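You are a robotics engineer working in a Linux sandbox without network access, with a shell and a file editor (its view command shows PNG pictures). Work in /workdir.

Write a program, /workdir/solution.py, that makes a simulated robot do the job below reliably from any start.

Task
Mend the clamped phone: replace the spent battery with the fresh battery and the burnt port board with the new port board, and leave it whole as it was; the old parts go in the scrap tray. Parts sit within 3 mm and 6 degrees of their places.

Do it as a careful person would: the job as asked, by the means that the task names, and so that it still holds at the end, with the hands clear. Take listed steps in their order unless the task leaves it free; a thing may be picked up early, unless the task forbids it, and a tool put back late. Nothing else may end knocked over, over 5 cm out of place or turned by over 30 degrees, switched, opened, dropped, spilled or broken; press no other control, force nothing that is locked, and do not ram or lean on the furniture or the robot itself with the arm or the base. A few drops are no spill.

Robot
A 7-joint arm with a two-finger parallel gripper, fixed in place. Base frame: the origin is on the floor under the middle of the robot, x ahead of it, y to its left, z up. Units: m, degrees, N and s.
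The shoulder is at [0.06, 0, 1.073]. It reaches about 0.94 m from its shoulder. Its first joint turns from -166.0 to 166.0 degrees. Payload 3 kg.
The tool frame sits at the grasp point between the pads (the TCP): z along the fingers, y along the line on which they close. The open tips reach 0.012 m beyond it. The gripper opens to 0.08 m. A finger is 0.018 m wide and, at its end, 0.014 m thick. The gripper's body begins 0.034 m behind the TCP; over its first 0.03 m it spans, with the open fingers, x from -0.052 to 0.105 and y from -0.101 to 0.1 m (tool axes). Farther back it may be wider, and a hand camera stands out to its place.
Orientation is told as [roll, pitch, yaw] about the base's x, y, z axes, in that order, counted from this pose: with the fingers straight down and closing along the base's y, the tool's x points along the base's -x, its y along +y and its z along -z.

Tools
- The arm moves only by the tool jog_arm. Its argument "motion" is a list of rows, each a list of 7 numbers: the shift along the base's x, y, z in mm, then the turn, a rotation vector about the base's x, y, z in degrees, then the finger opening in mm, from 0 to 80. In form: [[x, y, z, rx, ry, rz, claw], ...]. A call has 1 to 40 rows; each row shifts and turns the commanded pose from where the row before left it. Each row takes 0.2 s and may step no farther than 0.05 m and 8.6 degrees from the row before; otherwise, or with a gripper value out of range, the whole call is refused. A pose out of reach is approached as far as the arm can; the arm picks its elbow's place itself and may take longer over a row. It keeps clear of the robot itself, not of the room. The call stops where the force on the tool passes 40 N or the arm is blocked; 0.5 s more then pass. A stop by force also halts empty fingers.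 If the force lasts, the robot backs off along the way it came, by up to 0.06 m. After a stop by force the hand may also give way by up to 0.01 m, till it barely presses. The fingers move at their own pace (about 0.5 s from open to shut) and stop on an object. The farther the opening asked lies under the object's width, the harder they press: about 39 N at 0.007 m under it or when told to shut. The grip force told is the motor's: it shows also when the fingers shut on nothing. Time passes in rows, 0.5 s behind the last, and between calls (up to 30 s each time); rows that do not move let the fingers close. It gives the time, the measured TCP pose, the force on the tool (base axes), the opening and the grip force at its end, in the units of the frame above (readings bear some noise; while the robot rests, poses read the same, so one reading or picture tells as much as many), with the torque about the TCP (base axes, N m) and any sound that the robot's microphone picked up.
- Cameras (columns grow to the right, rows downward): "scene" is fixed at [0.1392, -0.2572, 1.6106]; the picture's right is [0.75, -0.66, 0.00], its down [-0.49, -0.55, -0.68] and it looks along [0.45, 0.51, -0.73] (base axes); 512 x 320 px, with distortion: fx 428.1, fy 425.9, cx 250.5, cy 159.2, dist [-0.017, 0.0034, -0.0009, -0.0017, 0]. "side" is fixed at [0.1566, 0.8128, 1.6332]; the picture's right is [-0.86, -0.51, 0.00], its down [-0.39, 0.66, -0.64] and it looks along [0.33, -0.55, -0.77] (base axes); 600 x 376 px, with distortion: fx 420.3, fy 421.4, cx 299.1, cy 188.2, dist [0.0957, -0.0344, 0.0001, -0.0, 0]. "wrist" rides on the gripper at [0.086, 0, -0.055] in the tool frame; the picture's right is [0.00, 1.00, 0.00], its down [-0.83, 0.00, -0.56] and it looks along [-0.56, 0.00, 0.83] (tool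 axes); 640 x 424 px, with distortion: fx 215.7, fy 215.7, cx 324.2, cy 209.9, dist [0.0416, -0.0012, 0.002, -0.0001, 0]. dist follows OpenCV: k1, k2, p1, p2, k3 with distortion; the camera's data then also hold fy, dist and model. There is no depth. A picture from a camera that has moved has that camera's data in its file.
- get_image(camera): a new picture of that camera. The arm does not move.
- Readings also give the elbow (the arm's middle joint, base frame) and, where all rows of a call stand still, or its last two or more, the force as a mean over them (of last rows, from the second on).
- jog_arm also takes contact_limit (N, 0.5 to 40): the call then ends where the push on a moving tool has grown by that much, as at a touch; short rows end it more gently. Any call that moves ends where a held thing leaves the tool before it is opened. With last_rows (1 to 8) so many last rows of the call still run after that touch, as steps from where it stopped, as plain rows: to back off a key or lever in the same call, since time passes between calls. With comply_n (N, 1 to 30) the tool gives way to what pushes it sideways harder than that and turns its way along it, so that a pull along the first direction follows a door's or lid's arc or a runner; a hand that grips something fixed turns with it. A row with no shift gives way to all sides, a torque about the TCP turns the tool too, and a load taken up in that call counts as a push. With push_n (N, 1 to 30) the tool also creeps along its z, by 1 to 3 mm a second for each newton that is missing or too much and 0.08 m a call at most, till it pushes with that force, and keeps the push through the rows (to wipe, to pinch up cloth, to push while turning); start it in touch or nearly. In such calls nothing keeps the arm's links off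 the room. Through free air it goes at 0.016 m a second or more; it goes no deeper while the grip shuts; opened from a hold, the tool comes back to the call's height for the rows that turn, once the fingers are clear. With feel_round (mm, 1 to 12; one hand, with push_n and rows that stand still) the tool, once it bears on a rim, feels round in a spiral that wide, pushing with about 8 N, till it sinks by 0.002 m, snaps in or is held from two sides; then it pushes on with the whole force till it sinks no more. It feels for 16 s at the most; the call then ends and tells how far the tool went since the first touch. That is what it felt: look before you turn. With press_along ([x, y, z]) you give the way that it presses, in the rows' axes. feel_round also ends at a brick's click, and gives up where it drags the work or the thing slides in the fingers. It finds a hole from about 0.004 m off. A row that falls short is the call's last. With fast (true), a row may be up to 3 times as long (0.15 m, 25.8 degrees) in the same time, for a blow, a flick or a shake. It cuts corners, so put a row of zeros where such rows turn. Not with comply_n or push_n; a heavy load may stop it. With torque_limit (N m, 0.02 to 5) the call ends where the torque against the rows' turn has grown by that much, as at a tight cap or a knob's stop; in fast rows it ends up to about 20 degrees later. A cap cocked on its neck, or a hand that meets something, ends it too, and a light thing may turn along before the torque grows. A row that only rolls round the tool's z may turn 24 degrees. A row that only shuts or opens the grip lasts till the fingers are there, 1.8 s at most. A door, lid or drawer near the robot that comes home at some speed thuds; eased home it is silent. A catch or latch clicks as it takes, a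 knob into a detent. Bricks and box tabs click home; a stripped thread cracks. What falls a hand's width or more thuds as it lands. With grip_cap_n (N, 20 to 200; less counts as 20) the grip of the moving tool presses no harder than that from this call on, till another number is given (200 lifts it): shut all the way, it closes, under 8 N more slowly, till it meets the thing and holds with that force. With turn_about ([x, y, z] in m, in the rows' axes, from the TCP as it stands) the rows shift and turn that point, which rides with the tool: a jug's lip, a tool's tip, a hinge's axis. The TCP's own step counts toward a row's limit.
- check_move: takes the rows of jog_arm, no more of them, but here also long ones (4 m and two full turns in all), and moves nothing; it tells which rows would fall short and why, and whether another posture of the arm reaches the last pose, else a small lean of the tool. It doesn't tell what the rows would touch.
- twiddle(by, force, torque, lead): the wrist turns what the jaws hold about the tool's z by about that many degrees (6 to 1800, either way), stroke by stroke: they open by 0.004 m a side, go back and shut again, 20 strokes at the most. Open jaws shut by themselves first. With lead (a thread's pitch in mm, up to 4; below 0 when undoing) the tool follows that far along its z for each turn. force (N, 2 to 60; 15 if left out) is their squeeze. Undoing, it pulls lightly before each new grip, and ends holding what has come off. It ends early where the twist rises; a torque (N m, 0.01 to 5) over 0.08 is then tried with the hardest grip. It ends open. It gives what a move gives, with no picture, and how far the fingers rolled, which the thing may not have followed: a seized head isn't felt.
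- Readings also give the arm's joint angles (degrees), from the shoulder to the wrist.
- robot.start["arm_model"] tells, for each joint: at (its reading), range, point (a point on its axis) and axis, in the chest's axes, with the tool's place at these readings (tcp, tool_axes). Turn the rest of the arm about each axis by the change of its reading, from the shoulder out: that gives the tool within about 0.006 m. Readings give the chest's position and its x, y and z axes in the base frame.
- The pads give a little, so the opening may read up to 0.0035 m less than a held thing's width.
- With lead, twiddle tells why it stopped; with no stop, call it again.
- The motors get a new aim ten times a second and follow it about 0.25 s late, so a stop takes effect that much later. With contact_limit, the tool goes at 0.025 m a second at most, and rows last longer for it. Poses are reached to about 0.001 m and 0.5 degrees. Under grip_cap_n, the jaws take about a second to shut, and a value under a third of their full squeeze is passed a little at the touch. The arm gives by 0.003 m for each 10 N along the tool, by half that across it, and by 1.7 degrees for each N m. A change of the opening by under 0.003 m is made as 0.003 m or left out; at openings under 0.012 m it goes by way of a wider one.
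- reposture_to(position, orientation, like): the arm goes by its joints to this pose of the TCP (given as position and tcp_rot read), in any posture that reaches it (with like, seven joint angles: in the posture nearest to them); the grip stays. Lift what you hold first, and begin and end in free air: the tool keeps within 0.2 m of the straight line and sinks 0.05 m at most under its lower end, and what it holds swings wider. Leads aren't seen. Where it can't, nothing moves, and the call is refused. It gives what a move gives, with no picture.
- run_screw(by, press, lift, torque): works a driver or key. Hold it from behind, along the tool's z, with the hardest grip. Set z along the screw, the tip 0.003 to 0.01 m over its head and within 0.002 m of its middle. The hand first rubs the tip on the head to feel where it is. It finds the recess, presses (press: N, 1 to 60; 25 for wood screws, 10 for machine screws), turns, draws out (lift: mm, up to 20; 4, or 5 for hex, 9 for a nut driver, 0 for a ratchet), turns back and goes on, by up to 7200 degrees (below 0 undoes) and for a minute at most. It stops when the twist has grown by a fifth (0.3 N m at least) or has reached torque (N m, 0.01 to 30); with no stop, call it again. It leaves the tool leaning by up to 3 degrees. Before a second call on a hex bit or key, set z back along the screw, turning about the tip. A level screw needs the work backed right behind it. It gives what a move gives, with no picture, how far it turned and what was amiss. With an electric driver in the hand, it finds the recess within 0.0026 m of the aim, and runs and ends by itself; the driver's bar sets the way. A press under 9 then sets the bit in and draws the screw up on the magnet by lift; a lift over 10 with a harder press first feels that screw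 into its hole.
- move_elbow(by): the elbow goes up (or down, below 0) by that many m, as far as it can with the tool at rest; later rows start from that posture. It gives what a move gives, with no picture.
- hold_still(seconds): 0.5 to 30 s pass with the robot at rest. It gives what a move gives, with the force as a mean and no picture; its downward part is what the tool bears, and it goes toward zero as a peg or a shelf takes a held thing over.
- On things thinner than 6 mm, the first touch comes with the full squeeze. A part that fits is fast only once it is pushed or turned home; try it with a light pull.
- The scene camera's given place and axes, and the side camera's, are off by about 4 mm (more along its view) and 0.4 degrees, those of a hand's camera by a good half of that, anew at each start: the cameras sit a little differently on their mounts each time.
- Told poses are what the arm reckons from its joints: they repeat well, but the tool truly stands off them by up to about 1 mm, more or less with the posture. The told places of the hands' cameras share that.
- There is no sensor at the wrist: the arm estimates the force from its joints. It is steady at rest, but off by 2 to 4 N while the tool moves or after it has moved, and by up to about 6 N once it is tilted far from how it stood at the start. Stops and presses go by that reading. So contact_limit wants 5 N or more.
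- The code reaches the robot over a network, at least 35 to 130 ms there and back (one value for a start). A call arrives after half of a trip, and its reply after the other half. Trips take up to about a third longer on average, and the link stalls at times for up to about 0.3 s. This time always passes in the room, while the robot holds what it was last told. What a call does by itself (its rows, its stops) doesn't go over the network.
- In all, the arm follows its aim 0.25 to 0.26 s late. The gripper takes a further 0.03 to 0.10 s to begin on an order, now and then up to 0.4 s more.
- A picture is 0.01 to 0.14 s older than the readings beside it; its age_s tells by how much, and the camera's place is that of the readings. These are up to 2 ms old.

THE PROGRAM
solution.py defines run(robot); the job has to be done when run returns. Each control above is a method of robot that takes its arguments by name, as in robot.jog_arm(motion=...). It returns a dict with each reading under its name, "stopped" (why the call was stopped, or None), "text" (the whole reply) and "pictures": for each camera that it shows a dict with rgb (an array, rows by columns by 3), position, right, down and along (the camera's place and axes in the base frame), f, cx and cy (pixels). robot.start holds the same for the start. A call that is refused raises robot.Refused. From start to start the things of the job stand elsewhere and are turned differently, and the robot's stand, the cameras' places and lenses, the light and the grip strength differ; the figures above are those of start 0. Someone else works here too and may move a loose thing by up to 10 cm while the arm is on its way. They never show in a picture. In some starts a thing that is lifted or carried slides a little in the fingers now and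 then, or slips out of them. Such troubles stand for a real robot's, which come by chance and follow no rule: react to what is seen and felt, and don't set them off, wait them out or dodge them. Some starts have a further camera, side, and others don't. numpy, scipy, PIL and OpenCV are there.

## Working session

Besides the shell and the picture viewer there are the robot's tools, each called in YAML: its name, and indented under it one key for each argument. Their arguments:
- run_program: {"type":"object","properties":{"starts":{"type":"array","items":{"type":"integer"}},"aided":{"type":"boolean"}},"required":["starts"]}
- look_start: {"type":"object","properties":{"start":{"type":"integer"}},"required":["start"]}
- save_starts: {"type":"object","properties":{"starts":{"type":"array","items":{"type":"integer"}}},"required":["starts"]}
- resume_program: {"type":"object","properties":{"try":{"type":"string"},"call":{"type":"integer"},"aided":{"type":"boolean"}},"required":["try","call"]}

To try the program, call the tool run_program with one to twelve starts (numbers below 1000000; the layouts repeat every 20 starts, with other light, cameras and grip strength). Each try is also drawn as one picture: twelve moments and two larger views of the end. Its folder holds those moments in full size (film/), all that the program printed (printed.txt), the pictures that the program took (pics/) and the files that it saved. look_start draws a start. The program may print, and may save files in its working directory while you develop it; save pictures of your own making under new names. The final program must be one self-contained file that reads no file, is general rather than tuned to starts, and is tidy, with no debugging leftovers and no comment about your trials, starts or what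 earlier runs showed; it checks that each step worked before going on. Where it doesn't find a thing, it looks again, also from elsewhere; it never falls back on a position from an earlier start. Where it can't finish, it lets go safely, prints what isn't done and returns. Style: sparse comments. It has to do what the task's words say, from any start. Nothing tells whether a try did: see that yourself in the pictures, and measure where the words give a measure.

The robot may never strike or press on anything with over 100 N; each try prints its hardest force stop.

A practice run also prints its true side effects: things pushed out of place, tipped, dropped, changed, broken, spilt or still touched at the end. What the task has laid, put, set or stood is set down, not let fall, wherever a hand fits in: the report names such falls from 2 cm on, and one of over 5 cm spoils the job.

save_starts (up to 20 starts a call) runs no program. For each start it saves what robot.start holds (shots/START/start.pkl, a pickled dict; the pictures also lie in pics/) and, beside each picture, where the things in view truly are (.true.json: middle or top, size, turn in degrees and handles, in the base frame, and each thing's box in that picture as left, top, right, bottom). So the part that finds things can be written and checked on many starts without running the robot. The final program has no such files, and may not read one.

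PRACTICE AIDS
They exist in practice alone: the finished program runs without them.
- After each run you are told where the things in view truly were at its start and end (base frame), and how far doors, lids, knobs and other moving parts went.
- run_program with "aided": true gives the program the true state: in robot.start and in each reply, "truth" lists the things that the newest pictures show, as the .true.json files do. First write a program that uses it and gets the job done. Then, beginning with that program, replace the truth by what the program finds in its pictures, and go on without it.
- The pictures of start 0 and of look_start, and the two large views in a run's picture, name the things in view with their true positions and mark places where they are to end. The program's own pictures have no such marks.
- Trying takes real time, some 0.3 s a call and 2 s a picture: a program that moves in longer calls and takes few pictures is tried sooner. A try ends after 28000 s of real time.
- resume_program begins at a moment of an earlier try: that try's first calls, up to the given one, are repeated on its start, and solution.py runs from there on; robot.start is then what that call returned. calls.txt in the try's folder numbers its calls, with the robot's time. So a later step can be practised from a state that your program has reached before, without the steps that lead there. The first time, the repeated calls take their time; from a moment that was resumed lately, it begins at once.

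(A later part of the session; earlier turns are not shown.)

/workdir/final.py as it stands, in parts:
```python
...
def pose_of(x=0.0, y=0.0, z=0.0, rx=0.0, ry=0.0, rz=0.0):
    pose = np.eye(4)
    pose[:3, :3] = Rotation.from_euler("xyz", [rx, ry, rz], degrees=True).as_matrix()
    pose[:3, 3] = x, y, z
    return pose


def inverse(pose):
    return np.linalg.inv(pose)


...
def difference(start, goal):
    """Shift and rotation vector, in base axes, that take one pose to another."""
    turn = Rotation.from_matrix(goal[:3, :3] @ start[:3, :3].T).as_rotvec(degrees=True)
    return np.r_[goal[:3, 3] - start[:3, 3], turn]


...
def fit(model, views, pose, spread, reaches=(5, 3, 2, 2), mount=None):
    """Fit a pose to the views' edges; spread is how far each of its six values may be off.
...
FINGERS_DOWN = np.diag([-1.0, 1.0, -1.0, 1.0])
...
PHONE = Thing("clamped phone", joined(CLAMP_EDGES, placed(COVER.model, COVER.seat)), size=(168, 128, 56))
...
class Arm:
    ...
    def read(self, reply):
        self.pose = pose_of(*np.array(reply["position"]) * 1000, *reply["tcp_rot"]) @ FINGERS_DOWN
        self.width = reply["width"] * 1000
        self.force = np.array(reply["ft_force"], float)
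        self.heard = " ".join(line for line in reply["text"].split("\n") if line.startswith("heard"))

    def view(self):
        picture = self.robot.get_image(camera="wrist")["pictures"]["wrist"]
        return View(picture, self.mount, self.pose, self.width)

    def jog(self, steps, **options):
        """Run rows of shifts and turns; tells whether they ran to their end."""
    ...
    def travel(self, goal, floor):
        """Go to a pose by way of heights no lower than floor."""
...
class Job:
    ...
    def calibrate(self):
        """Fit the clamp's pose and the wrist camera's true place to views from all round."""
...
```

```bash
cd /workdir; grep -v ' fit ' runs/018_start0/log.txt | cut -c1-190
```

```text
22 CAL [594.74 199.36 742.41   0.     0.     0.46] [-0.34  0.31 -2.98 -0.14  0.51 -0.17]
48   LOC new port board [-118.79  208.23   11.94   -5.94   -0.92   -3.  ]
56   LOC fresh battery [-40.44 204.52  11.54   0.    -0.03  -2.96]
68   LOC scrap tray [-17.19 351.91  -1.5    0.01  -0.     0.01]
74   SPOT back cover [  22. -295.    0.    0.    0.   -0.]
78   LOC back cover [-0.84  0.3  28.33  0.   -0.02  0.01]
94    shut [-4.83  0.58 49.49  0.5  -0.1  -0.16] 37.7
96       jog [-5.04 -0.22 58.99  0.5  -0.1  -0.16] F [-1.8  0.4 -0.4] w 38.1 heard: pop 
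96    HAND back cover [ 0.39 -0.18 37.57  0.11 -0.09  0.02] change [ 0.28 -0.26  1.21  0.11 -0.05 -0.1 ]
96   PICKED back cover seat [ 0.31  0.47 27.86  0.01 -0.04  0.02]
99    HAND back cover [  22.68 -296.38   42.93   -0.35   -0.06    0.11] change [-0.17 -0.16 -0.13 -0.06 -0.07  0.09]
104       jog [  16.88 -294.21   21.09    0.5    -0.     -0.16] F [ 0.  -0.6  0.5] w 38.1  stopped in row 7: the force on the tool changed by as much as was aske
109   LOC back cover [  21.57 -294.55   -0.47    0.     -0.     -0.1 ]
109 OUT back cover
112   SPOT loudspeaker [ -50. -205.    0.    0.    0.   -0.]
116   LOC loudspeaker [-68.16   0.81  26.96   0.     0.     0.01]
129    shut [-68.13   1.19  40.29  -0.3   -0.2   -0.46] 55.1
131       jog [-69.03   0.8   49.39  -0.2   -0.2   -0.46] F [-0.6  0.6 -0.7] w 55.1 heard: pop 
131    HAND loudspeaker [-68.27   0.67  35.64   0.05  -0.29  -0.08] change [ 0.42 -0.17 -0.32  0.05 -0.29 -0.14]
131   PICKED loudspeaker seat [-67.79   0.83  26.86   0.    -0.     0.05]
134    HAND loudspeaker [ -50.32 -206.09   42.77   -0.08    0.      0.09] change [-0.11 -0.89 -0.27 -0.03 -0.   -0.03]
138       jog [ -50.19 -203.46   13.39    0.      0.1    -0.16] F [-0.9  0.   0.3] w 55.1  stopped in row 7: the force on the tool changed by as much as was aske
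144   LOC loudspeaker [ -49.95 -203.91   -0.17    0.      0.      0.17]
144 OUT loudspeaker
147   SPOT shield [  44. -205.    0.    0.    0.   -0.]
151   LOC shield [55.02 -0.46 28.82  0.   -0.01  0.24]
165    shut [54.66 -0.11 41.49  0.    0.    0.14] 55.1
167       jog [54.95 -1.61 50.29  0.    0.    0.14] F [-0.7  0.5 -0.7] w 55.1 heard: pop 
167    HAND shield [55.3  -1.65 38.25 -0.04 -0.08  0.08] change [ 1.03 -0.09  0.98 -0.04 -0.07 -0.03]
167   PICKED shield seat [54.37 -0.26 28.87  0.   -0.01  0.01]
169    HAND shield [  44.04 -204.43   43.35   -0.25    0.17    0.24] change [ 0.14 -0.75  0.1  -0.11 -0.05 -0.05]
174       jog [  44.   -205.03   12.19    0.2     0.1    -0.16] F [-1.1  0.7  2.1] w 55.1  stopped in row 8: the force on the tool changed by as much as was aske
180   LOC shield [  44.28 -205.52   -0.73   -0.     -0.     -0.14]
180 OUT shield
182   SPOT flex [   0. -135.    0.    0.    0.   -0.]
186   LOC flex [-11.99 -11.96  29.05   0.     0.    -0.23]
198    shut [ 41.87 -11.9   42.19   0.1    0.1   -0.16] 13.3
200       jog [ 42.07 -12.1   50.39   0.     0.    -0.16] F [ 0.2  0.5 -1.1] w 13.3 heard: pop 
200    HAND flex [-11.68 -12.    38.13   0.1    0.79  -0.24] change [-0.2  -0.25  0.82 -0.    0.67 -0.28]
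200   PICKED flex seat [-11.66 -12.18  28.92   0.     0.01  -0.06]
202    HAND flex [  -0.63 -134.92   43.6    -0.01    0.05   -0.08] change [-0.88 -0.21  0.71 -0.01  0.27 -0.04]
206       jog [  54.37 -135.21   12.89   -0.2    -1.      0.03] F [-0.9  0.7  0.4] w 13.3  stopped in row 7: the force on the tool changed by as much as was aske
213   LOC flex [   0.72 -135.84    0.03   -0.      0.01    0.12]
213 OUT flex
217   LOC spent battery [-11.12   0.37  27.24  -0.     0.02  -0.03]
227    shut [-11.43   0.53  41.09   0.     0.     0.14] 54.7
229       jog [-11.83   0.63  50.09   0.     0.     0.14] F [-0.5  1.4 -1.9] w 54.7 heard: pop 
229    HAND spent battery [-10.88   0.32  35.97   0.12  -0.08  -0.06] change [ 0.58 -0.27 -0.19  0.11 -0.09  0.  ]
229   PICKED spent battery seat [-10.97   0.39  27.06   0.01   0.01  -0.07]
232    HAND spent battery [-25.88 364.88  42.93  -0.01  -0.12  -0.19] change [-0.58 -0.14 -0.14 -0.03  0.06 -0.12]
234    HAND spent battery [ -8.93 366.55  43.33  -0.    -0.17  -0.22] change [ 0.33  0.18  0.2  -0.1  -0.05 -0.03]
238       jog [ -8.96 367.42  17.89   0.     0.     0.74] F [-1.7  0.   0.5] w 54.7  stopped in row 6: the force on the tool changed by as much as was aske
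244   LOC spent battery [ -8.67 366.92   3.99   0.     0.03   0.6 ]
247   LOC scrap tray [-17.45 351.88  -1.35   0.    -0.01  -0.11]
247 OUT spent battery
254   LOC burnt port board [-69.03  -1.41  28.85  -3.98   0.57   0.19]
268    shut [-69.06  21.8   40.89  -2.68   3.45  90.18] 11.9
270       jog [-69.27  21.3   49.59  -2.68   3.45  90.28] F [-0.7 -0.6 -0.6] w 11.9 heard: pop 
270    HAND burnt port board [-69.27  -0.57  35.85  -1.26   2.6    0.53] change [ 0.03  0.26 -0.43  2.72  2.    0.68]
270   PICKED burnt port board seat [-69.16  -0.39  27.59  -3.98   0.57   0.04]
274    HAND burnt port board [-25.64 313.89  42.47  -1.98   0.05 -89.03] change [ 0.21  0.32 -0.42 -1.24 -1.53  0.59]
279       jog [ -3.89 313.78  17.99  -0.29   1.3   -0.86] F [ 0.  -0.2  1.1] w 11.6  stopped in row 8: the force on the tool changed by as much as was aske
286   LOC burnt port board [-24.77 303.59   4.35  -5.1    3.73 -91.79]
290   LOC scrap tray [-15.92 337.39  -1.52   0.    -0.01  -0.94]
290 OUT burnt port board
296   LOC new port board [-118.79  208.47   11.27   -5.38    1.21   -3.23]
310    shut [-116.87  231.19   22.99   -2.89    4.99   86.52] 12.2
312    HAND new port board [-118.79  208.86   20.68   -3.3     1.14   -3.81] change [ 0.22  0.49 -0.32  2.09  0.02 -0.75]
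312   PICKED new port board seat None
315    HAND new port board [-68.9   -0.53  44.06  -3.07   1.11   0.03] change [-0.14  0.74 -0.65  0.96  0.29 -0.15]
317    HAND new port board [-69.42  -1.4   34.98  -5.04  -0.16  -0.67] change [ 0.01 -0.82  0.47 -0.97 -0.84 -0.66]
322    HAND new port board [-68.61  -0.76  31.38  -4.4    0.19  -0.74] change [ 0.4  -0.69  1.03 -0.75 -0.23 -0.64]
326    push from [-69.45  23.3   41.19  -2.47   5.64  91.96]
326       jog [-69.55  23.4   41.19  -2.55   5.56  91.87] F [ 0.1 -2.1  8.3] w 12.2  
327       jog [-69.45  23.3   40.89  -2.54   5.4   91.88] F [-2.5 -1.3 11.2] w 12.2  
328       jog [-69.55  23.3   40.79  -2.7    5.24  91.89] F [-0.4 -1.6 12.7] w 12.2  
329       jog [-69.55  23.3   40.69  -2.7    5.08  91.9 ] F [-2.8 -2.9 18.9] w 12.2  
330       jog [-69.55  23.3   40.69  -2.77   5.    91.8 ] F [-3.3 -3.1 20.4] w 12.2  
330       jog [-69.55  23.3   40.59  -2.85   4.92  91.81] F [-4.2 -3.6 22.8] w 11.9  
331       jog [-69.65  23.3   40.49  -2.92   4.53  91.93] F [-3.8 -2.5 27. ] w 11.9  
332       jog [-69.65  23.3   40.49  -2.92   4.53  91.83] F [-4.7 -3.1 29.5] w 11.9  
333       jog [-69.65  23.3   40.39  -3.07   4.37  91.84] F [-6.8 -4.3 34.2] w 11.9  
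334       jog [-69.65  23.3   40.59  -3.07   4.21  91.85] F [-7.8 -4.8 36.8] w 11.9  
334       jog [-70.05  23.11  40.79  -3.07   3.89  91.96] F [-0.2  2.2  5.8] w 12.2  
334    PUSH False peak 30.1 sank 0.4
342   LOC new port board [-68.46   0.18  27.65  -4.01  -0.91   4.65]
342   OFF new port board [ 2.3  -0.86]
344   LOC new port board [-68.37  -0.18  28.39  -5.42  -0.56   4.9 ]
359    shut [-70.75  23.61  40.69  -4.94   4.09  94.56] 12.2
360    HAND new port board [-68.78   0.32  34.31  -3.38   0.26   4.02] change [ 0.07  1.13 -2.47  2.06  0.77 -0.65]
360   PICKED new port board seat None
362    HAND new port board [-67.93  -0.55  43.08  -3.52   0.75   0.75] change [-0.16 -0.01  0.09  0.55  0.37  0.45]
367    HAND new port board [-69.39  -0.74  33.87  -3.65   1.01  -0.38] change [ 0.14  0.15 -0.51  0.36  0.55 -0.24]
372    HAND new port board [-69.29  -0.04  31.43  -4.68  -0.09   0.05] change [-0.13 -0.58  0.8  -0.72 -0.68 -0.13]
375    push from [-69.85  23.    43.09  -5.03   4.86  90.04]
376       jog [-69.35  23.4   42.09  -5.04   4.86  90.14] F [0.5 1.3 0.4] w 12.2  
377       jog [-69.55  23.3   41.19  -5.12   4.78  90.15] F [1.6 2.2 0.8] w 12.2  
378       jog [-69.55  23.3   40.69  -5.04   4.7   90.15] F [1.2 2.8 1.4] w 12.2  
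378       jog [-69.55  23.4   40.89  -5.04   4.7   90.15] F [0.  2.1 5. ] w 12.2  
379       jog [-69.45  23.5   40.89  -5.04   4.7   90.15] F [-0.9  1.6  7.3] w 12.2  
380       jog [-69.55  23.4   40.89  -5.04   4.55  90.16] F [-0.2  2.6 10. ] w 12.2  
381       jog [-69.45  23.4   40.89  -4.96   4.47  90.16] F [-1.6  1.8 14.3] w 12.2  
382       jog [-69.45  23.4   40.89  -4.88   4.55  90.16] F [-2.3  1.4 16.2] w 12.2  
383       jog [-69.45  23.4   40.89  -4.81   4.47  90.26] F [-4.1  0.5 21.6] w 12.2  
383       jog [-69.45  23.4   40.89  -4.81   4.31  90.27] F [-4.1  1.6 25.3] w 12.2  
384       jog [-69.45  23.4   40.79  -4.81   4.31  90.27] F [-3.  -0.6 27.3] w 12.2  
385       jog [-69.45  23.4   40.79  -4.81   4.31  90.27] F [-3.8 -0.9 29.8] w 12.2  
386       jog [-69.35  23.5   40.99  -5.04   4.23  90.27] F [-0.3  1.4  1.5] w 12.2  
386    PUSH False peak 30.2 sank 2.1
393   LOC new port board [-68.68   0.37  27.83  -4.6   -0.63   2.48]
393   OFF new port board [ 2.11 -0.5 ]
396   LOC new port board [-68.65  -1.37  29.89  -4.05  -0.27   2.59]
410    shut [-69.77  21.    42.69  -3.29   2.86  92.2 ] 11.9
412    HAND new port board [-69.3    1.05  35.62  -1.77   0.06   2.93] change [ 0.27  2.14 -1.97  2.29  0.25  1.06]
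412   PICKED new port board seat None
414    HAND new port board [-68.34  -0.52  43.4   -4.28   0.42   0.55] change [-0.13  0.13  0.18  0.08  0.1   0.04]
419    HAND new port board [-68.58  -0.32  34.61  -4.52  -0.01  -0.52] change [ 0.44 -0.42  0.33 -0.64 -0.83 -0.57]
423    HAND new port board [-69.36  -1.59  30.68  -4.14  -0.81  -0.11] change [ 0.14 -0.15  0.23  0.17 -1.73 -0.59]
427    push from [-69.27  20.3   44.39  -2.23   6.59  90.3 ]
428       jog [-68.87  20.7   43.39  -2.15   6.51  90.31] F [-0.7  1.2  0.5] w 11.6  
428       jog [-68.97  20.6   42.69  -2.23   6.59  90.3 ] F [-0.7  1.   1.3] w 11.9  
429       jog [-69.27  20.4   42.59  -2.32   6.51  90.41] F [0.3 2.1 2.2] w 11.9  
430       jog [-69.37  20.3   41.99  -2.4    6.43  90.41] F [0.7 2.3 4.5] w 11.9  
431       jog [-69.37  20.5   41.49  -2.55   6.74  90.39] F [-0.6  1.6  7.2] w 11.6  
432       jog [-69.17  20.6   41.49  -2.63   6.67  90.4 ] F [ 0.  -0.4 10.2] w 11.6  
433       jog [-69.07  20.6   41.49  -2.63   6.67  90.3 ] F [-1.7 -1.3 14.8] w 11.6  
433       jog [-69.17  20.6   41.49  -2.63   6.51  90.41] F [-0.7 -0.1 16.4] w 11.6  
434       jog [-68.77  20.9   41.09  -2.78   6.04  90.34] F [-1.6 -0.2 20.7] w 11.6 heard: snap 
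435       jog [-68.87  20.7   41.99  -2.94   6.04  90.34] F [-1.2 -0.3  3.4] w 11.9 heard: pop 
435    PUSH False peak 20.9 sank 2.4
443   LOC new port board [-68.64  -0.9   28.95  -3.58   0.54   2.36]
443   OFF new port board [1.22 0.3 ]
445    shut [-69.29   6.    84.19  -0.08  -0.24  90.34] 0.0
447    push from [-66.04  12.37  46.99  -2.27   3.12  92.09]
448       jog [-66.34  12.28  46.29  -2.27   3.12  92.09] F [-0.1  0.9  1.5] w 0.0  
449       jog [-65.63  12.97  45.49  -2.27   3.11  92.19] F [0.3 0.  2.4] w 0.0  
450       jog [-66.14  12.47  45.29  -2.19   3.04  92.19] F [0.6 1.1 3. ] w 0.0  
450       jog [-65.84  12.57  44.99  -2.19   3.04  92.09] F [0.4 0.5 4.6] w 0.0  
451       jog [-65.34  12.67  44.69  -2.29   3.27  92.48] F [-0.5  1.4  7.2] w 0.0  
452       jog [-65.34  12.67  44.59  -2.29   3.27  92.58] F [-1.9  1.  11.5] w 0.0  
453       jog [-65.34  12.67  44.49  -2.21   3.19  92.58] F [-2.9  0.6 14.4] w 0.0  
454       jog [-65.34  12.67  44.49  -2.21   3.19  92.58] F [-3.6  0.  16.5] w 0.0  
454       jog [-65.34  12.67  44.39  -2.28   2.95  92.59] F [-1.5 -0.3 20.4] w 0.0  
455       jog [-65.34  12.67  44.39  -2.28   2.95  92.59] F [-2.3 -0.7 22.7] w 0.0  
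456       jog [-65.23  12.77  44.19  -2.2    2.88  92.49] F [-4.4 -1.4 27.8] w 0.0 heard: snap 
457       jog [-65.23  12.77  44.69  -2.22   3.51  92.57] F [-0.6  0.6  2. ] w 0.0  
457    PUSH True peak 26.5 sank 2.3
462   LOC new port board [-68.51  -0.83  27.86  -3.79   0.7    2.97]
462   OFF new port board [ 1.61 -0.88]
464   LOC new port board [-68.61  -0.74  27.82  -3.38   0.43   3.11]
479       jog [-69.86  22.    41.19  -1.9    3.04  92.99] F [-0.7 -1.   7. ] w 11.9 heard: pop 
479    shut [-69.86  22.    41.19  -1.9    3.04  92.99] 11.9
482    HAND new port board [-69.27   2.34  37.41  -3.52   0.64   4.84] change [ 0.62  1.78 -0.58 -0.15 -0.53  1.89]
482   PICKED new port board seat None
484    HAND new port board [-69.09  -2.17  45.21  -5.77   0.19   0.21] change [-0.13 -1.54  1.67 -1.66 -0.01 -0.05]
489    HAND new port board [-68.22   0.35  34.23  -1.62   2.57  -0.37] change [ 0.16  0.92  0.21  1.94  2.16 -0.41]
494    HAND new port board [-68.12  -1.28  29.21  -5.32  -0.52  -0.7 ] change [ 0.02 -0.48 -0.76 -1.44 -1.02 -0.68]
497    push from [-69.37  20.6   44.49  -2.34   1.58  89.23]
498       jog [-68.77  21.3   43.09  -2.34   1.58  89.23] F [-0.8 -0.1 -1.5] w 11.9  
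499       jog [-69.16  21.4   42.09  -2.42   1.51  89.23] F [ 0.6  1.9 -0.8] w 11.9  
499       jog [-69.27  21.2   41.49  -2.34   1.43  89.23] F [-0.3  2.3 -0.3] w 11.9  
500       jog [-69.17  21.1   41.19  -2.34   1.43  89.23] F [-0.6  2.4  1.2] w 11.9  
501       jog [-69.27  21.1   41.19  -2.34   1.43  89.23] F [-0.1  3.7  2.9] w 11.9  
502       jog [-69.27  21.1   41.09  -2.34   1.43  89.23] F [-1.5  2.8  8. ] w 11.9  
503       jog [-69.27  21.1   41.09  -2.42   1.51  89.23] F [-2.2  2.6 10.3] w 11.9  
504       jog [-69.27  21.1   41.09  -2.42   1.51  89.23] F [-2.2  0.3 15.2] w 11.9  
504       jog [-69.27  21.1   41.09  -2.5    1.58  89.23] F [-2.5  0.  16.8] w 11.9  
505       jog [-69.27  21.1   41.09  -2.5    1.43  89.23] F [-2.6  0.7 21.7] w 11.9  
506       jog [-69.27  21.1   41.09  -2.58   1.51  89.23] F [-2.9  0.7 23.1] w 11.9  
507       jog [-69.27  21.1   41.09  -2.5    1.58  89.23] F [-4.7 -0.3 28.6] w 11.9  
508       jog [-69.17  21.1   41.09  -2.58   1.66  89.23] F [-5.2 -0.6 30.9] w 11.9  
508       jog [-69.26  21.5   41.19  -2.34   1.58  89.23] F [-0.3  0.  -0.5] w 11.9  
508    PUSH False peak 32.2 sank 3.3
516   LOC new port board [-68.92  -1.34  30.01  -4.     3.29  -0.86]
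516   OFF new port board [0.47 1.48]
518    shut [-68.88   6.8   83.39  -0.08  -0.08  89.94] 0.0
520    push from [-65.04  11.56  47.99  -0.43   5.33  88.98]
520       jog [-65.04  11.56  46.89  -0.35   5.41  88.97] F [0.2 0.8 1.1] w 0.0  
521       jog [-64.94  11.56  46.09  -0.35   5.41  88.97] F [0.  1.5 0.8] w 0.0  
522       jog [-64.84  11.56  45.59  -0.43   5.33  88.98] F [0.1 1.6 2.2] w 0.0  
523       jog [-64.64  11.76  45.49  -0.43   5.33  88.98] F [-0.3  1.3  3.4] w 0.0  
524       jog [-65.05  11.46  44.79  -0.43   5.33  89.08] F [-2.3  0.1  8.1] w 0.0  
525       jog [-65.15  11.37  44.69  -0.44   5.17  89.09] F [-1.4  1.6  9.6] w 0.0  
525       jog [-65.25  11.37  44.59  -0.43   5.02  89.  ] F [-0.3  0.  11.9] w 0.0  
526       jog [-65.25  11.37  44.59  -0.43   5.02  89.  ] F [-1.9 -0.9 16.7] w 0.0  
527       jog [-65.15  11.27  44.49  -0.43   5.02  89.  ] F [-2.8 -1.3 19.2] w 0.0  
528       jog [-64.85  11.46  43.69  -0.43   4.86  89.  ] F [-1.4  0.3 21.3] w 0.0 heard: snap 
529       jog [-64.75  11.46  44.39  -0.35   4.94  88.9 ] F [-0.3  1.1  3.1] w 0.0  
529    PUSH True peak 20.7 sank 3.6
534   LOC new port board [-68.89  -1.07  28.08  -3.44   1.68  -1.94]
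534   OFF new port board [ 0.95 -0.4 ]
534 IN new port board
539   LOC fresh battery [-40.53 204.6   11.51  -0.    -0.    -2.91]
550    shut [-40.68 204.67  25.39   0.     0.    -2.86] 54.7
552    HAND fresh battery [-40.51 204.42  20.67   0.1   -0.19  -2.82] change [-0.1  -0.35  0.24  0.11 -0.17  0.03]
552   PICKED fresh battery seat None
555    HAND fresh battery [-11.06   0.53  42.24  -0.33  -0.13  -0.26] change [ 0.41  0.44 -0.33 -0.04 -0.04  0.05]
560    HAND fresh battery [-10.84   0.34  34.31  -0.01   0.21  -0.34] change [-0.11 -0.39  0.08 -0.08  0.04  0.02]
565    HAND fresh battery [-10.93   0.37  29.56   0.    -0.31   0.28] change [ 0.19  0.02 -0.26  0.01 -0.02 -0.08]
568    push from [-11.93   0.33  43.99   0.    -0.3    0.14]
569       jog [-11.73   0.73  42.79   0.1   -0.4    0.14] F [ 0.4  0.5 -1.7] w 54.7  
570       jog [-11.53   0.63  41.79   0.1   -0.3    0.14] F [ 0.3  0.5 -1. ] w 54.7  
571       jog [-11.53   0.73  41.49   0.1   -0.3    0.14] F [-0.1 -0.1  1.3] w 54.7  
572       jog [-11.63   0.53  41.49   0.1   -0.3    0.14] F [0.6 1.  3.7] w 54.7  
572       jog [-11.53   0.43  41.39   0.1   -0.3    0.24] F [0.3 0.8 5.9] w 54.7  
573       jog [-11.23   0.33  41.29   0.1   -0.4    0.24] F [-0.9  0.2 10.1] w 54.7  
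574       jog [-11.03   0.53  41.29   0.1   -0.5    0.14] F [-0.4 -0.7 12.1] w 54.7  
575       jog [-11.23   0.63  41.09   0.2   -0.7    0.14] F [-0.3 -0.2 15.4] w 54.7  
576       jog [-11.23   0.73  40.19   0.2   -0.6    0.14] F [-1.6 -0.7 16.1] w 54.7 heard: snap 
576       jog [-11.23   0.73  40.19   0.1   -0.6    0.14] F [-0.4 -0.3  0.7] w 54.7  
576    PUSH True peak 17.6 sank 3.8
584   LOC fresh battery [-11.21   0.42  26.91  -0.     0.04   0.18]
584   OFF fresh battery [ 0.23 -0.31]
584 IN fresh battery
588   LOC flex [   0.9  -135.76   -0.58    0.      0.     -0.29]
603    shut [  54.76 -136.31   12.29    0.3    -0.4    -0.26] 13.3
605    HAND flex [  -0.72 -136.32   11.43   -0.      0.8    -0.65] change [ 0.32 -0.09  0.05  0.    0.79 -0.73]
605   PICKED flex seat [-11.66 -12.18  28.92   0.     0.01  -0.06]
608    HAND flex [-10.76 -12.75  40.97   0.01  -0.85   0.06] change [ 1.01  0.36 -1.28  0.   -0.86  0.01]
612    HAND flex [-11.34 -12.34  35.09   0.     0.24  -0.31] change [ 0.51 -0.48 -0.73  0.    0.2   0.03]
616    HAND flex [-10.85 -11.94  31.88   0.31   0.13   0.19] change [ 0.84  0.3   0.27  0.    0.09 -0.  ]
620    push from [ 41.27 -12.2   44.39   0.2   -0.6    0.34]
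621       jog [ 41.27 -12.3   43.19   0.2   -0.6    0.34] F [ 0.4 -0.5  0.1] w 13.3  
622       jog [ 41.47 -12.2   42.39   0.2   -0.6    0.34] F [ 0.7 -0.2  0. ] w 13.3  
622       jog [ 41.47 -12.3   41.99   0.5   -0.8    0.34] F [ 0.6 -0.1  2.4] w 13.3  
623       jog [ 41.27 -12.    41.99   0.5   -0.9    0.34] F [ 1.2 -1.5  3.7] w 13.3  
624       jog [ 41.27 -12.    41.99   0.5   -0.9    0.34] F [-0.1  0.2  7.6] w 13.3  
625       jog [ 41.27 -12.    41.99   0.5   -0.9    0.34] F [-0.7  0.1  9.3] w 13.3  
626       jog [ 41.27 -12.    41.99   0.5   -0.8    0.34] F [ 0.3 -0.8  1.9] w 13.3  
626    PUSH False peak 9.6 sank 2.4
633   LOC flex [-11.71 -11.85  29.95   0.     0.01  -0.45]
633   OFF flex [0.34 0.91]
635    shut [ 27.97 -11.99  84.19  -0.2   -0.2   -0.16] 0.0
637    push from [ 40.67 -11.79  48.29   0.1    0.2   -0.66]
638       jog [ 40.47 -11.49  47.19   0.1    0.1   -0.66] F [-0.6  0.9  1.5] w 0.0  
639       jog [ 41.37 -12.1   46.39   0.1    0.1   -0.66] F [-0.8  1.2  1.2] w 0.0  
640       jog [ 40.37 -11.69  44.99   0.1    0.1   -0.66] F [-0.9  1.   0.4] w 0.0  
641       jog [ 40.57 -11.69  44.79   0.1    0.1   -0.66] F [-1.2  1.1  2.3] w 0.0  
642       jog [ 40.57 -11.69  44.69   0.2    0.2   -0.66] F [-2.2  0.7  5.2] w 0.0  
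642       jog [ 40.47 -11.69  44.49   0.2    0.1   -0.66] F [-3.5  0.2  7.3] w 0.0 heard: snap 
643       jog [ 40.37 -11.79  44.59   0.1    0.2   -0.66] F [-0.7  0.7  1.4] w 0.0  
643    PUSH True peak 5.8 sank 3.7
648   LOC flex [-11.74 -12.18  28.73   0.     0.     0.05]
648   OFF flex [ 0.51 -0.32]
648 IN flex
652   LOC shield [  43.86 -205.71   -0.1     0.      0.01   -0.28]
660 MISHAP the shield has moved [  44.11 -204.73   20.39   -0.4     0.1    -0.66]
671   LOC shield [ 114.42 -218.61   -0.05   -0.      0.01    8.19]
671   OFF shield [221.29 -28.86]
673   LOC shield [ 114.62 -218.26   -0.15    0.      0.01    8.34]
688    shut [ 115.1  -218.1    12.89    0.1     0.01    8.64] 55.1
690    HAND shield [ 114.63 -217.98    9.31   -0.05    0.38    8.26] change [-0.34 -0.38 -0.56 -0.02  0.36  0.03]
690   PICKED shield seat [54.37 -0.26 28.87  0.   -0.01  0.01]
693    HAND shield [54.11  0.35 42.78  0.23 -0.07 -0.15] change [-0.07  0.59  0.17  0.04  0.04  0.09]
698    HAND shield [55.05 -0.6  35.9  -0.04 -0.48  0.48] change [-0.05 -0.7  -0.08 -0.07 -0.01  0.03]
702    HAND shield [54.27 -0.01 31.78 -0.12  0.13 -0.08] change [-0.02  0.31 -0.03  0.02 -0.09 -0.06]
706    push from [54.06 -0.6  44.99  0.   -0.3   0.34]
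706       jog [54.26 -0.4  44.39  0.   -0.3   0.84] F [-0.8  0.9  0. ] w 55.1  
707       jog [54.16 -0.6  43.59  0.   -0.3   0.84] F [ 0.2  1.6 -0.1] w 55.1  
708       jog [54.26 -0.5  43.09  0.   -0.3   0.84] F [-1.2  1.   1.6] w 55.1  
709       jog [54.16 -0.5  43.09  0.   -0.3   0.84] F [-0.8  1.6  3.9] w 55.1  
710       jog [54.26 -0.5  42.99  0.1  -0.4   0.84] F [-1.4  1.3  5.9] w 55.1  
711       jog [54.46 -0.5  42.89  0.1  -0.4   0.84] F [-2.1  1.2  7.6] w 55.1  
711       jog [54.57  0.09 42.09  0.1  -0.5   0.84] F [-1.3  2.2 10. ] w 55.1 heard: snap 
712       jog [54.57  0.09 42.09  0.1  -0.6   0.94] F [-0.6  0.7  0.2] w 55.1  
712    PUSH True peak 10.1 sank 2.9
720   LOC shield [54.97 -0.32 28.55  0.   -0.    0.64]
720   OFF shield [ 0.28 -0.27]
720 IN shield
724   LOC loudspeaker [ -49.54 -204.07   -0.61    0.     -0.      0.24]
739    shut [ -49.19 -204.47   13.59    0.2    -0.     -0.16] 55.1
741    HAND loudspeaker [ -49.27 -204.73    8.41   -0.02    0.47    0.25] change [ 0.19 -1.11 -0.18 -0.02  0.47  0.  ]
741   PICKED loudspeaker seat [-67.79   0.83  26.86   0.    -0.     0.05]
743    HAND loudspeaker [-67.31   2.1   42.75   0.12   0.31   0.08] change [ 0.42  0.85 -0.06  0.05  0.14 -0.06]
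748    HAND loudspeaker [-68.82  -0.54  33.84  -0.14  -0.11   0.14] change [-0.2  -1.    0.19 -0.07 -0.02  0.06]
753    HAND loudspeaker [-67.82   1.31  28.8   -0.15  -1.4    0.01] change [-0.03  0.56 -0.24 -0.01 -1.19 -0.03]
756    push from [-67.93   1.29  43.69   0.4    0.2   -0.27]
757       jog [-68.03   1.29  42.59   0.3    0.3   -0.27] F [-0.4 -1.4 -0.7] w 55.1  
758       jog [-67.73   1.29  41.59   0.3    0.3   -0.27] F [-1.6 -1.4  2.6] w 55.1  
759       jog [-67.83   0.89  41.59   0.3    0.2   -0.26] F [-0.4 -0.4  4.1] w 55.1  
760       jog [-67.93   0.99  41.49   0.4    0.1   -0.26] F [ 0.8 -0.9  6.2] w 55.1  
760       jog [-67.73   0.99  41.39   0.4    0.1   -0.26] F [-0.6 -0.9  9. ] w 55.1  
761       jog [-67.43   1.08  40.79   0.3   -0.    -0.26] F [ 1.3 -2.3 11.9] w 55.1 heard: snap 
762       jog [-67.33   1.08  40.79   0.3    0.1   -0.26] F [ 2.4  1.5 -0.7] w 55.1  
762    PUSH True peak 13.5 sank 2.9
769   LOC loudspeaker [-68.1    0.74  26.94   0.     0.     0.39]
769   OFF loudspeaker [ 0.25 -0.02]
769 IN loudspeaker
774   LOC back cover [  21.58 -294.61   -0.69    0.      0.     -0.05]
791    shut [  17.48 -294.41   21.99   -0.3     0.     -0.16] 34.7
793    HAND back cover [  28.45 -294.46    4.66   -0.13   -0.96   -0.23] change [ 6.26 -0.07 -4.1  -0.14 -0.93 -0.15]
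793   PICKED back cover seat [ 0.31  0.47 27.86  0.01 -0.04  0.02]
797    HAND back cover [-3.83  0.33 46.94  0.37  0.3   0.72] change [-3.97  0.23  3.31  0.2   0.65  0.25]
802    HAND back cover [-1.79  0.05 35.63  0.28  0.04  0.22] change [-2.26 -0.14  0.85  0.01  0.25 -0.  ]
807    HAND back cover [ 0.13  0.61 30.86 -0.16 -0.44 -0.34] change [-0.04  0.13  0.19 -0.14 -0.08 -0.06]
810    push from [-3.93  0.27 54.09  0.    0.    0.04]
811       jog [-3.73  0.17 52.79 -0.    0.1   0.04] F [-1.7  0.4  0.6] w 36.7  
812       jog [-3.73  0.27 51.79  0.    0.    0.04] F [-1.6  0.4  0.2] w 36.7  
813       jog [-4.13  0.77 51.59 -0.1  -0.    0.04] F [-0.8  0.2  2.4] w 36.7  
814       jog [-4.33  0.67 51.59 -0.1  -0.    0.04] F [-0.4  0.8  4.7] w 36.7  
814       jog [-4.13  0.67 51.49  0.   -0.1   0.04] F [-1.2  0.9  8.5] w 36.7  
815       jog [-3.93  0.57 51.49  0.   -0.1   0.04] F [-1.9  0.4 11.1] w 36.7  
816       jog [-3.93  0.67 50.19 -0.1  -0.2  -0.06] F [ 0.  -0.2 12.1] w 36.7 heard: snap 
817       jog [-3.93  0.67 50.19 -0.1  -0.1  -0.06] F [-0.6  0.5  3.1] w 36.7  
817    PUSH True peak 12.2 sank 3.9
824   LOC back cover [-0.31 -0.01 28.27  0.02  0.04  0.08]
824   OFF back cover [0.58 0.03]
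824 IN back cover
```

```bash
cd /workdir; cat > tmp/exp.py <<'E'

np.set_printoptions(suppress=True, linewidth=220, precision=2)
def run(robot):
    job=Job(robot); job.calibrate(); arm=job.arm; C=job.clamp
    base=C@pose_of(30,0,90)@FINGERS_DOWN
    arm.travel(base,base[2,3]); arm.read(robot.hold_still(seconds=2)); v=arm.view()
    K=inverse(arm.pose)@v.told
    def rep(tag):
        v=arm.view(); P=fit(PHONE.model,[v],C,(5,5,5,0.2,0.2,2))[0]
        tc=v.told@inverse(K); tv=C@inverse(P)@tc
        print(tag,'tcp',difference(base,arm.pose),'cam',difference(base,tc),'vis',difference(base,tv))
    for st in [(0,0,0),(0,10,0),(0,-10,0),(0,-10,0),(0,10,0),(10,0,0),(-10,0,0),(-10,0,0),(10,0,0),(0,0,10),(0,0,-10),(0,0.5,0),(0,0.5,0),(0,0.5,0),(0,-0.5,0),(0,-0.5,0),(0,-0.5,0),(0,-0.5,0)]:
        arm.jog([[*st,0,0,0]]); print(st); rep(' a'); arm.read(robot.hold_still(seconds=0.5)); rep(' b')
        if st[1]==10: arm.read(robot.hold_still(seconds=2)); rep(' c')
E
cat final.py tmp/exp.py > solution.py
```

```text
(no output)
```

run_program:
  starts: [0]

```text
start 0: the program ran to its end; ended at 76 s after 99 calls; force stops 0; side effects: none; picture: runs/019_start0/film.png
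truly, at the start (base frame, m): new port board middle [0.474, 0.408, 0.757], turned -93.0 degrees; fresh battery middle [0.558, 0.404, 0.757], turned -93.0 degrees; purple back cover middle [0.595, 0.2, 0.784], turned -90.0 degrees; scrap top [0.575, 0.552, 0.746], turned 0.0 degrees
truly, at the end (base frame, m): new port board middle [0.474, 0.408, 0.757], turned -93.0 degrees; fresh battery middle [0.558, 0.404, 0.757], turned -93.0 degrees; purple back cover middle [0.595, 0.2, 0.784], turned -90.0 degrees; scrap top [0.575, 0.552, 0.746], turned 0.0 degrees; spares board middle [0.531, 0.405, 0.748], turned -93.0 degrees; phone leaflet middle [0.926, 0.113, 0.873], turned -82.0 degrees; scrap tray middle [0.575, 0.552, 0.752], turned 0.0 degrees
 0.49  0.3  -0.1   0.3 ] vis [-0.34  0.16  0.36  0.33 -0.04  0.28]
(0, 0, 10)
 a tcp [-0.9  -0.34 10.48  0.3  -0.1   0.31] cam [-0.5   0.15 10.47  0.32 -0.1   0.29] vis [-0.52 -0.04 10.62  0.33 -0.03  0.27]
 b tcp [-0.7  -0.34 10.38  0.2  -0.1   0.31] cam [-0.4   0.03 10.38  0.3  -0.1   0.29] vis [-0.37 -0.08 10.52  0.32 -0.04  0.26]
(0, 0, -10)
 a tcp [-0.2   0.36 -0.12  0.2  -0.1   0.31] cam [ 0.02  0.52  0.1   0.27 -0.11  0.3 ] vis [ 0.04  0.38  0.17  0.32 -0.05  0.27]
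 b tcp [-0.2   0.36  0.18  0.3  -0.1   0.31] cam [ 0.03  0.53  0.21  0.28 -0.12  0.3 ] vis [ 0.09  0.4   0.31  0.32 -0.07  0.28]
(0, 0.5, 0)
 a tcp [-0.2   0.36  0.08  0.2  -0.1   0.31] cam [ 0.02  0.53  0.21  0.28 -0.12  0.3 ] vis [ 0.07  0.41  0.28  0.33 -0.06  0.28]
 b tcp [-0.2   0.36  0.08  0.2  -0.1   0.31] cam [ 0.02  0.53  0.21  0.28 -0.12  0.3 ] vis [ 0.09  0.43  0.28  0.33 -0.05  0.29]
(0, 0.5, 0)
 a tcp [-0.4   1.76  0.18  0.2  -0.1   0.31] cam [-0.1   1.77  0.47  0.3  -0.09  0.31] vis [-0.01  1.87  0.31  0.33 -0.07  0.27]
 b tcp [-0.4   1.66  0.18  0.2  -0.1   0.31] cam [-0.1   1.66  0.47  0.3  -0.09  0.3 ] vis [ 0.    1.8   0.31  0.35 -0.06  0.27]
(0, 0.5, 0)
 a tcp [-0.4   1.66  0.08  0.2  -0.1   0.31] cam [-0.2   1.66  0.47  0.3  -0.09  0.3 ] vis [-0.01  1.79  0.31  0.35 -0.06  0.27]
 b tcp [-0.4   1.66  0.18  0.3  -0.1   0.31] cam [-0.2   1.66  0.47  0.3  -0.09  0.3 ] vis [-0.02  1.79  0.31  0.35 -0.07  0.27]
(0, -0.5, 0)
 a tcp [-0.4   1.66  0.18  0.2  -0.1   0.31] cam [-0.2   1.66  0.47  0.3  -0.09  0.3 ] vis [-0.01  1.8   0.29  0.34 -0.06  0.26]
 b tcp [-0.4   1.66  0.18  0.2  -0.1   0.31] cam [-0.2   1.66  0.47  0.3  -0.09  0.3 ] vis [-0.01  1.81  0.3   0.34 -0.06  0.26]
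(0, -0.5, 0)
 a tcp [-0.2   0.26  0.08  0.2  -0.1   0.31] cam [ 0.09  0.25  0.16  0.31 -0.09  0.29] vis [ 0.06  0.33  0.29  0.32 -0.06  0.26]
 b tcp [-0.1   0.36  0.18  0.2  -0.1   0.31] cam [ 0.1   0.36  0.17  0.3  -0.09  0.3 ] vis [ 0.11  0.43  0.29  0.33 -0.05  0.28]
(0, -0.5, 0)
 a tcp [-0.1   0.36  0.18  0.2  -0.1   0.31] cam [ 0.1   0.36  0.17  0.31 -0.09  0.3 ] vis [ 0.12  0.43  0.29  0.33 -0.05  0.28]
 b tcp [-0.1   0.36  0.18  0.2  -0.1   0.31] cam [ 0.1   0.36  0.17  0.31 -0.09  0.3 ] vis [ 0.1   0.41  0.3   0.33 -0.06  0.28]
(0, -0.5, 0)
 a tcp [-0.1   0.36  0.18  0.2  -0.1   0.31] cam [ 0.1   0.36  0.17  0.31 -0.09  0.3 ] vis [ 0.09  0.43  0.29  0.33 -0.06  0.28]
 b tcp [-0.1   0.36  0.18  0.2  -0.1   0.31] cam [ 0.1   0.36  0.17  0.3  -0.09  0.3 ] vis [ 0.1   0.41  0.31  0.32 -0.06  0.27]
```

```bash
cd /workdir; head -36 runs/019_start0/printed.txt
```

```text
(0, 0, 0)
 a tcp [-0.2   0.16  0.08  0.3  -0.1   0.31] cam [-0.19  0.15  0.08  0.3  -0.1   0.3 ] vis [ 0.09  0.1   0.22  0.33 -0.05  0.28]
 b tcp [-0.2   0.16  0.08  0.3  -0.1   0.31] cam [-0.19  0.15  0.08  0.3  -0.1   0.3 ] vis [ 0.07  0.12  0.23  0.33 -0.07  0.29]
(0, 10, 0)
 a tcp [-0.3  10.46  0.18  0.2  -0.1   0.31] cam [-0.21 10.97  0.45  0.25 -0.08  0.35] vis [ 0.01 10.76  0.34  0.3  -0.06  0.31]
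 b tcp [-0.1  10.56  0.18  0.3  -0.1   0.31] cam [ 0.01 10.87  0.59  0.29 -0.11  0.32] vis [ 0.09 10.58  0.42  0.32 -0.07  0.27]
 c tcp [-0.1  10.56  0.08  0.3  -0.1   0.31] cam [ 0.01 10.76  0.59  0.29 -0.11  0.32] vis [ 0.09 10.56  0.38  0.33 -0.07  0.27]
(0, -10, 0)
 a tcp [-0.5   0.26  0.18  0.3  -0.1   0.31] cam [-0.08  0.52  0.3   0.32 -0.11  0.27] vis [-0.06  0.38  0.34  0.35 -0.08  0.25]
 b tcp [-0.5   0.26  0.08  0.2  -0.1   0.31] cam [-0.2   0.63  0.28  0.29 -0.1   0.29] vis [-0.16  0.55  0.24  0.32 -0.06  0.27]
(0, -10, 0)
 a tcp [-1.1  -9.74 -0.32  0.3  -0.1   0.31] cam [-0.81 -9.41  0.15  0.31 -0.08  0.32] vis [-0.62 -9.45  0.05  0.31 -0.06  0.29]
 b tcp [-0.9  -9.74 -0.12  0.2  -0.1   0.31] cam [-0.71 -9.35  0.16  0.29 -0.08  0.31] vis [-0.51 -9.36  0.08  0.26 -0.08  0.27]
(0, 10, 0)
 a tcp [ 0.2   0.36  0.38  0.2  -0.1   0.31] cam [ 0.31  0.61  0.49  0.27 -0.11  0.29] vis [ 0.45  0.44  0.45  0.3  -0.07  0.26]
 b tcp [-0.1   0.26  0.18  0.3  -0.1   0.31] cam [ 0.1   0.44  0.37  0.29 -0.09  0.3 ] vis [ 0.25  0.32  0.31  0.33 -0.07  0.27]
 c tcp [-0.1   0.26  0.18  0.3  -0.1   0.31] cam [ 0.1   0.45  0.37  0.29 -0.09  0.31] vis [ 0.25  0.31  0.3   0.33 -0.06  0.27]
(10, 0, 0)
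 a tcp [ 9.5   0.06 -0.22  0.2   0.    0.31] cam [ 9.46  0.22  0.    0.27 -0.05  0.3 ] vis [ 9.57  0.21  0.03  0.29 -0.    0.29]
 b tcp [ 9.4   0.06 -0.12  0.3  -0.1   0.31] cam [ 9.4   0.23  0.17  0.28 -0.09  0.3 ] vis [ 9.57  0.21  0.14  0.33 -0.06  0.27]
(-10, 0, 0)
 a tcp [-0.7  -0.34  0.38  0.3  -0.1   0.31] cam [-0.26  0.03  0.54  0.3  -0.14  0.29] vis [-0.31 -0.06  0.43  0.34 -0.11  0.26]
 b tcp [-0.7  -0.14  0.28  0.2  -0.1   0.31] cam [-0.29  0.12  0.49  0.29 -0.1   0.29] vis [-0.22  0.05  0.35  0.34 -0.06  0.28]
(-10, 0, 0)
 a tcp [-10.5   -0.24   0.08   0.2   -0.1    0.31] cam [-10.17   0.23   0.12   0.29  -0.12   0.3 ] vis [-10.2    0.1    0.15   0.33  -0.07   0.28]
 b tcp [-10.3   -0.14   0.08   0.2   -0.1    0.31] cam [-10.11   0.21   0.06   0.28  -0.09   0.29] vis [-10.11   0.07   0.05   0.33  -0.02   0.27]
(10, 0, 0)
 a tcp [-0.4   0.26  0.38  0.2   0.    0.31] cam [-0.52  0.64  0.35  0.28 -0.08  0.31] vis [-0.3   0.18  0.27  0.33 -0.03  0.3 ]
 b tcp [-0.5   0.06  0.38  0.3  -0.1   0.31] cam [-0.59  0.65  0.49  0.3  -0.1   0.3 ] vis [-0.34  0.16  0.36  0.33 -0.04  0.28]
(0, 0, 10)
 a tcp [-0.9  -0.34 10.48  0.3  -0.1   0.31] cam [-0.5   0.15 10.47  0.32 -0.1   0.29] vis [-0.52 -0.04 10.62  0.33 -0.03  0.27]
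 b tcp [-0.7  -0.34 10.38  0.2  -0.1   0.31] cam [-0.4   0.03 10.38  0.3  -0.1   0.29] vis [-0.37 -0.08 10.52  0.32 -0.04  0.26]
(0, 0, -10)
 a tcp [-0.2   0.36 -0.12  0.2  -0.1   0.31] cam [ 0.02  0.52  0.1   0.27 -0.11  0.3 ] vis [ 0.04  0.38  0.17  0.32 -0.05  0.27]
 b tcp [-0.2   0.36  0.18  0.3  -0.1   0.31] cam [ 0.03  0.53  0.21  0.28 -0.12  0.3 ] vis [ 0.09  0.4   0.31  0.32 -0.07  0.28]
(0, 0.5, 0)
```

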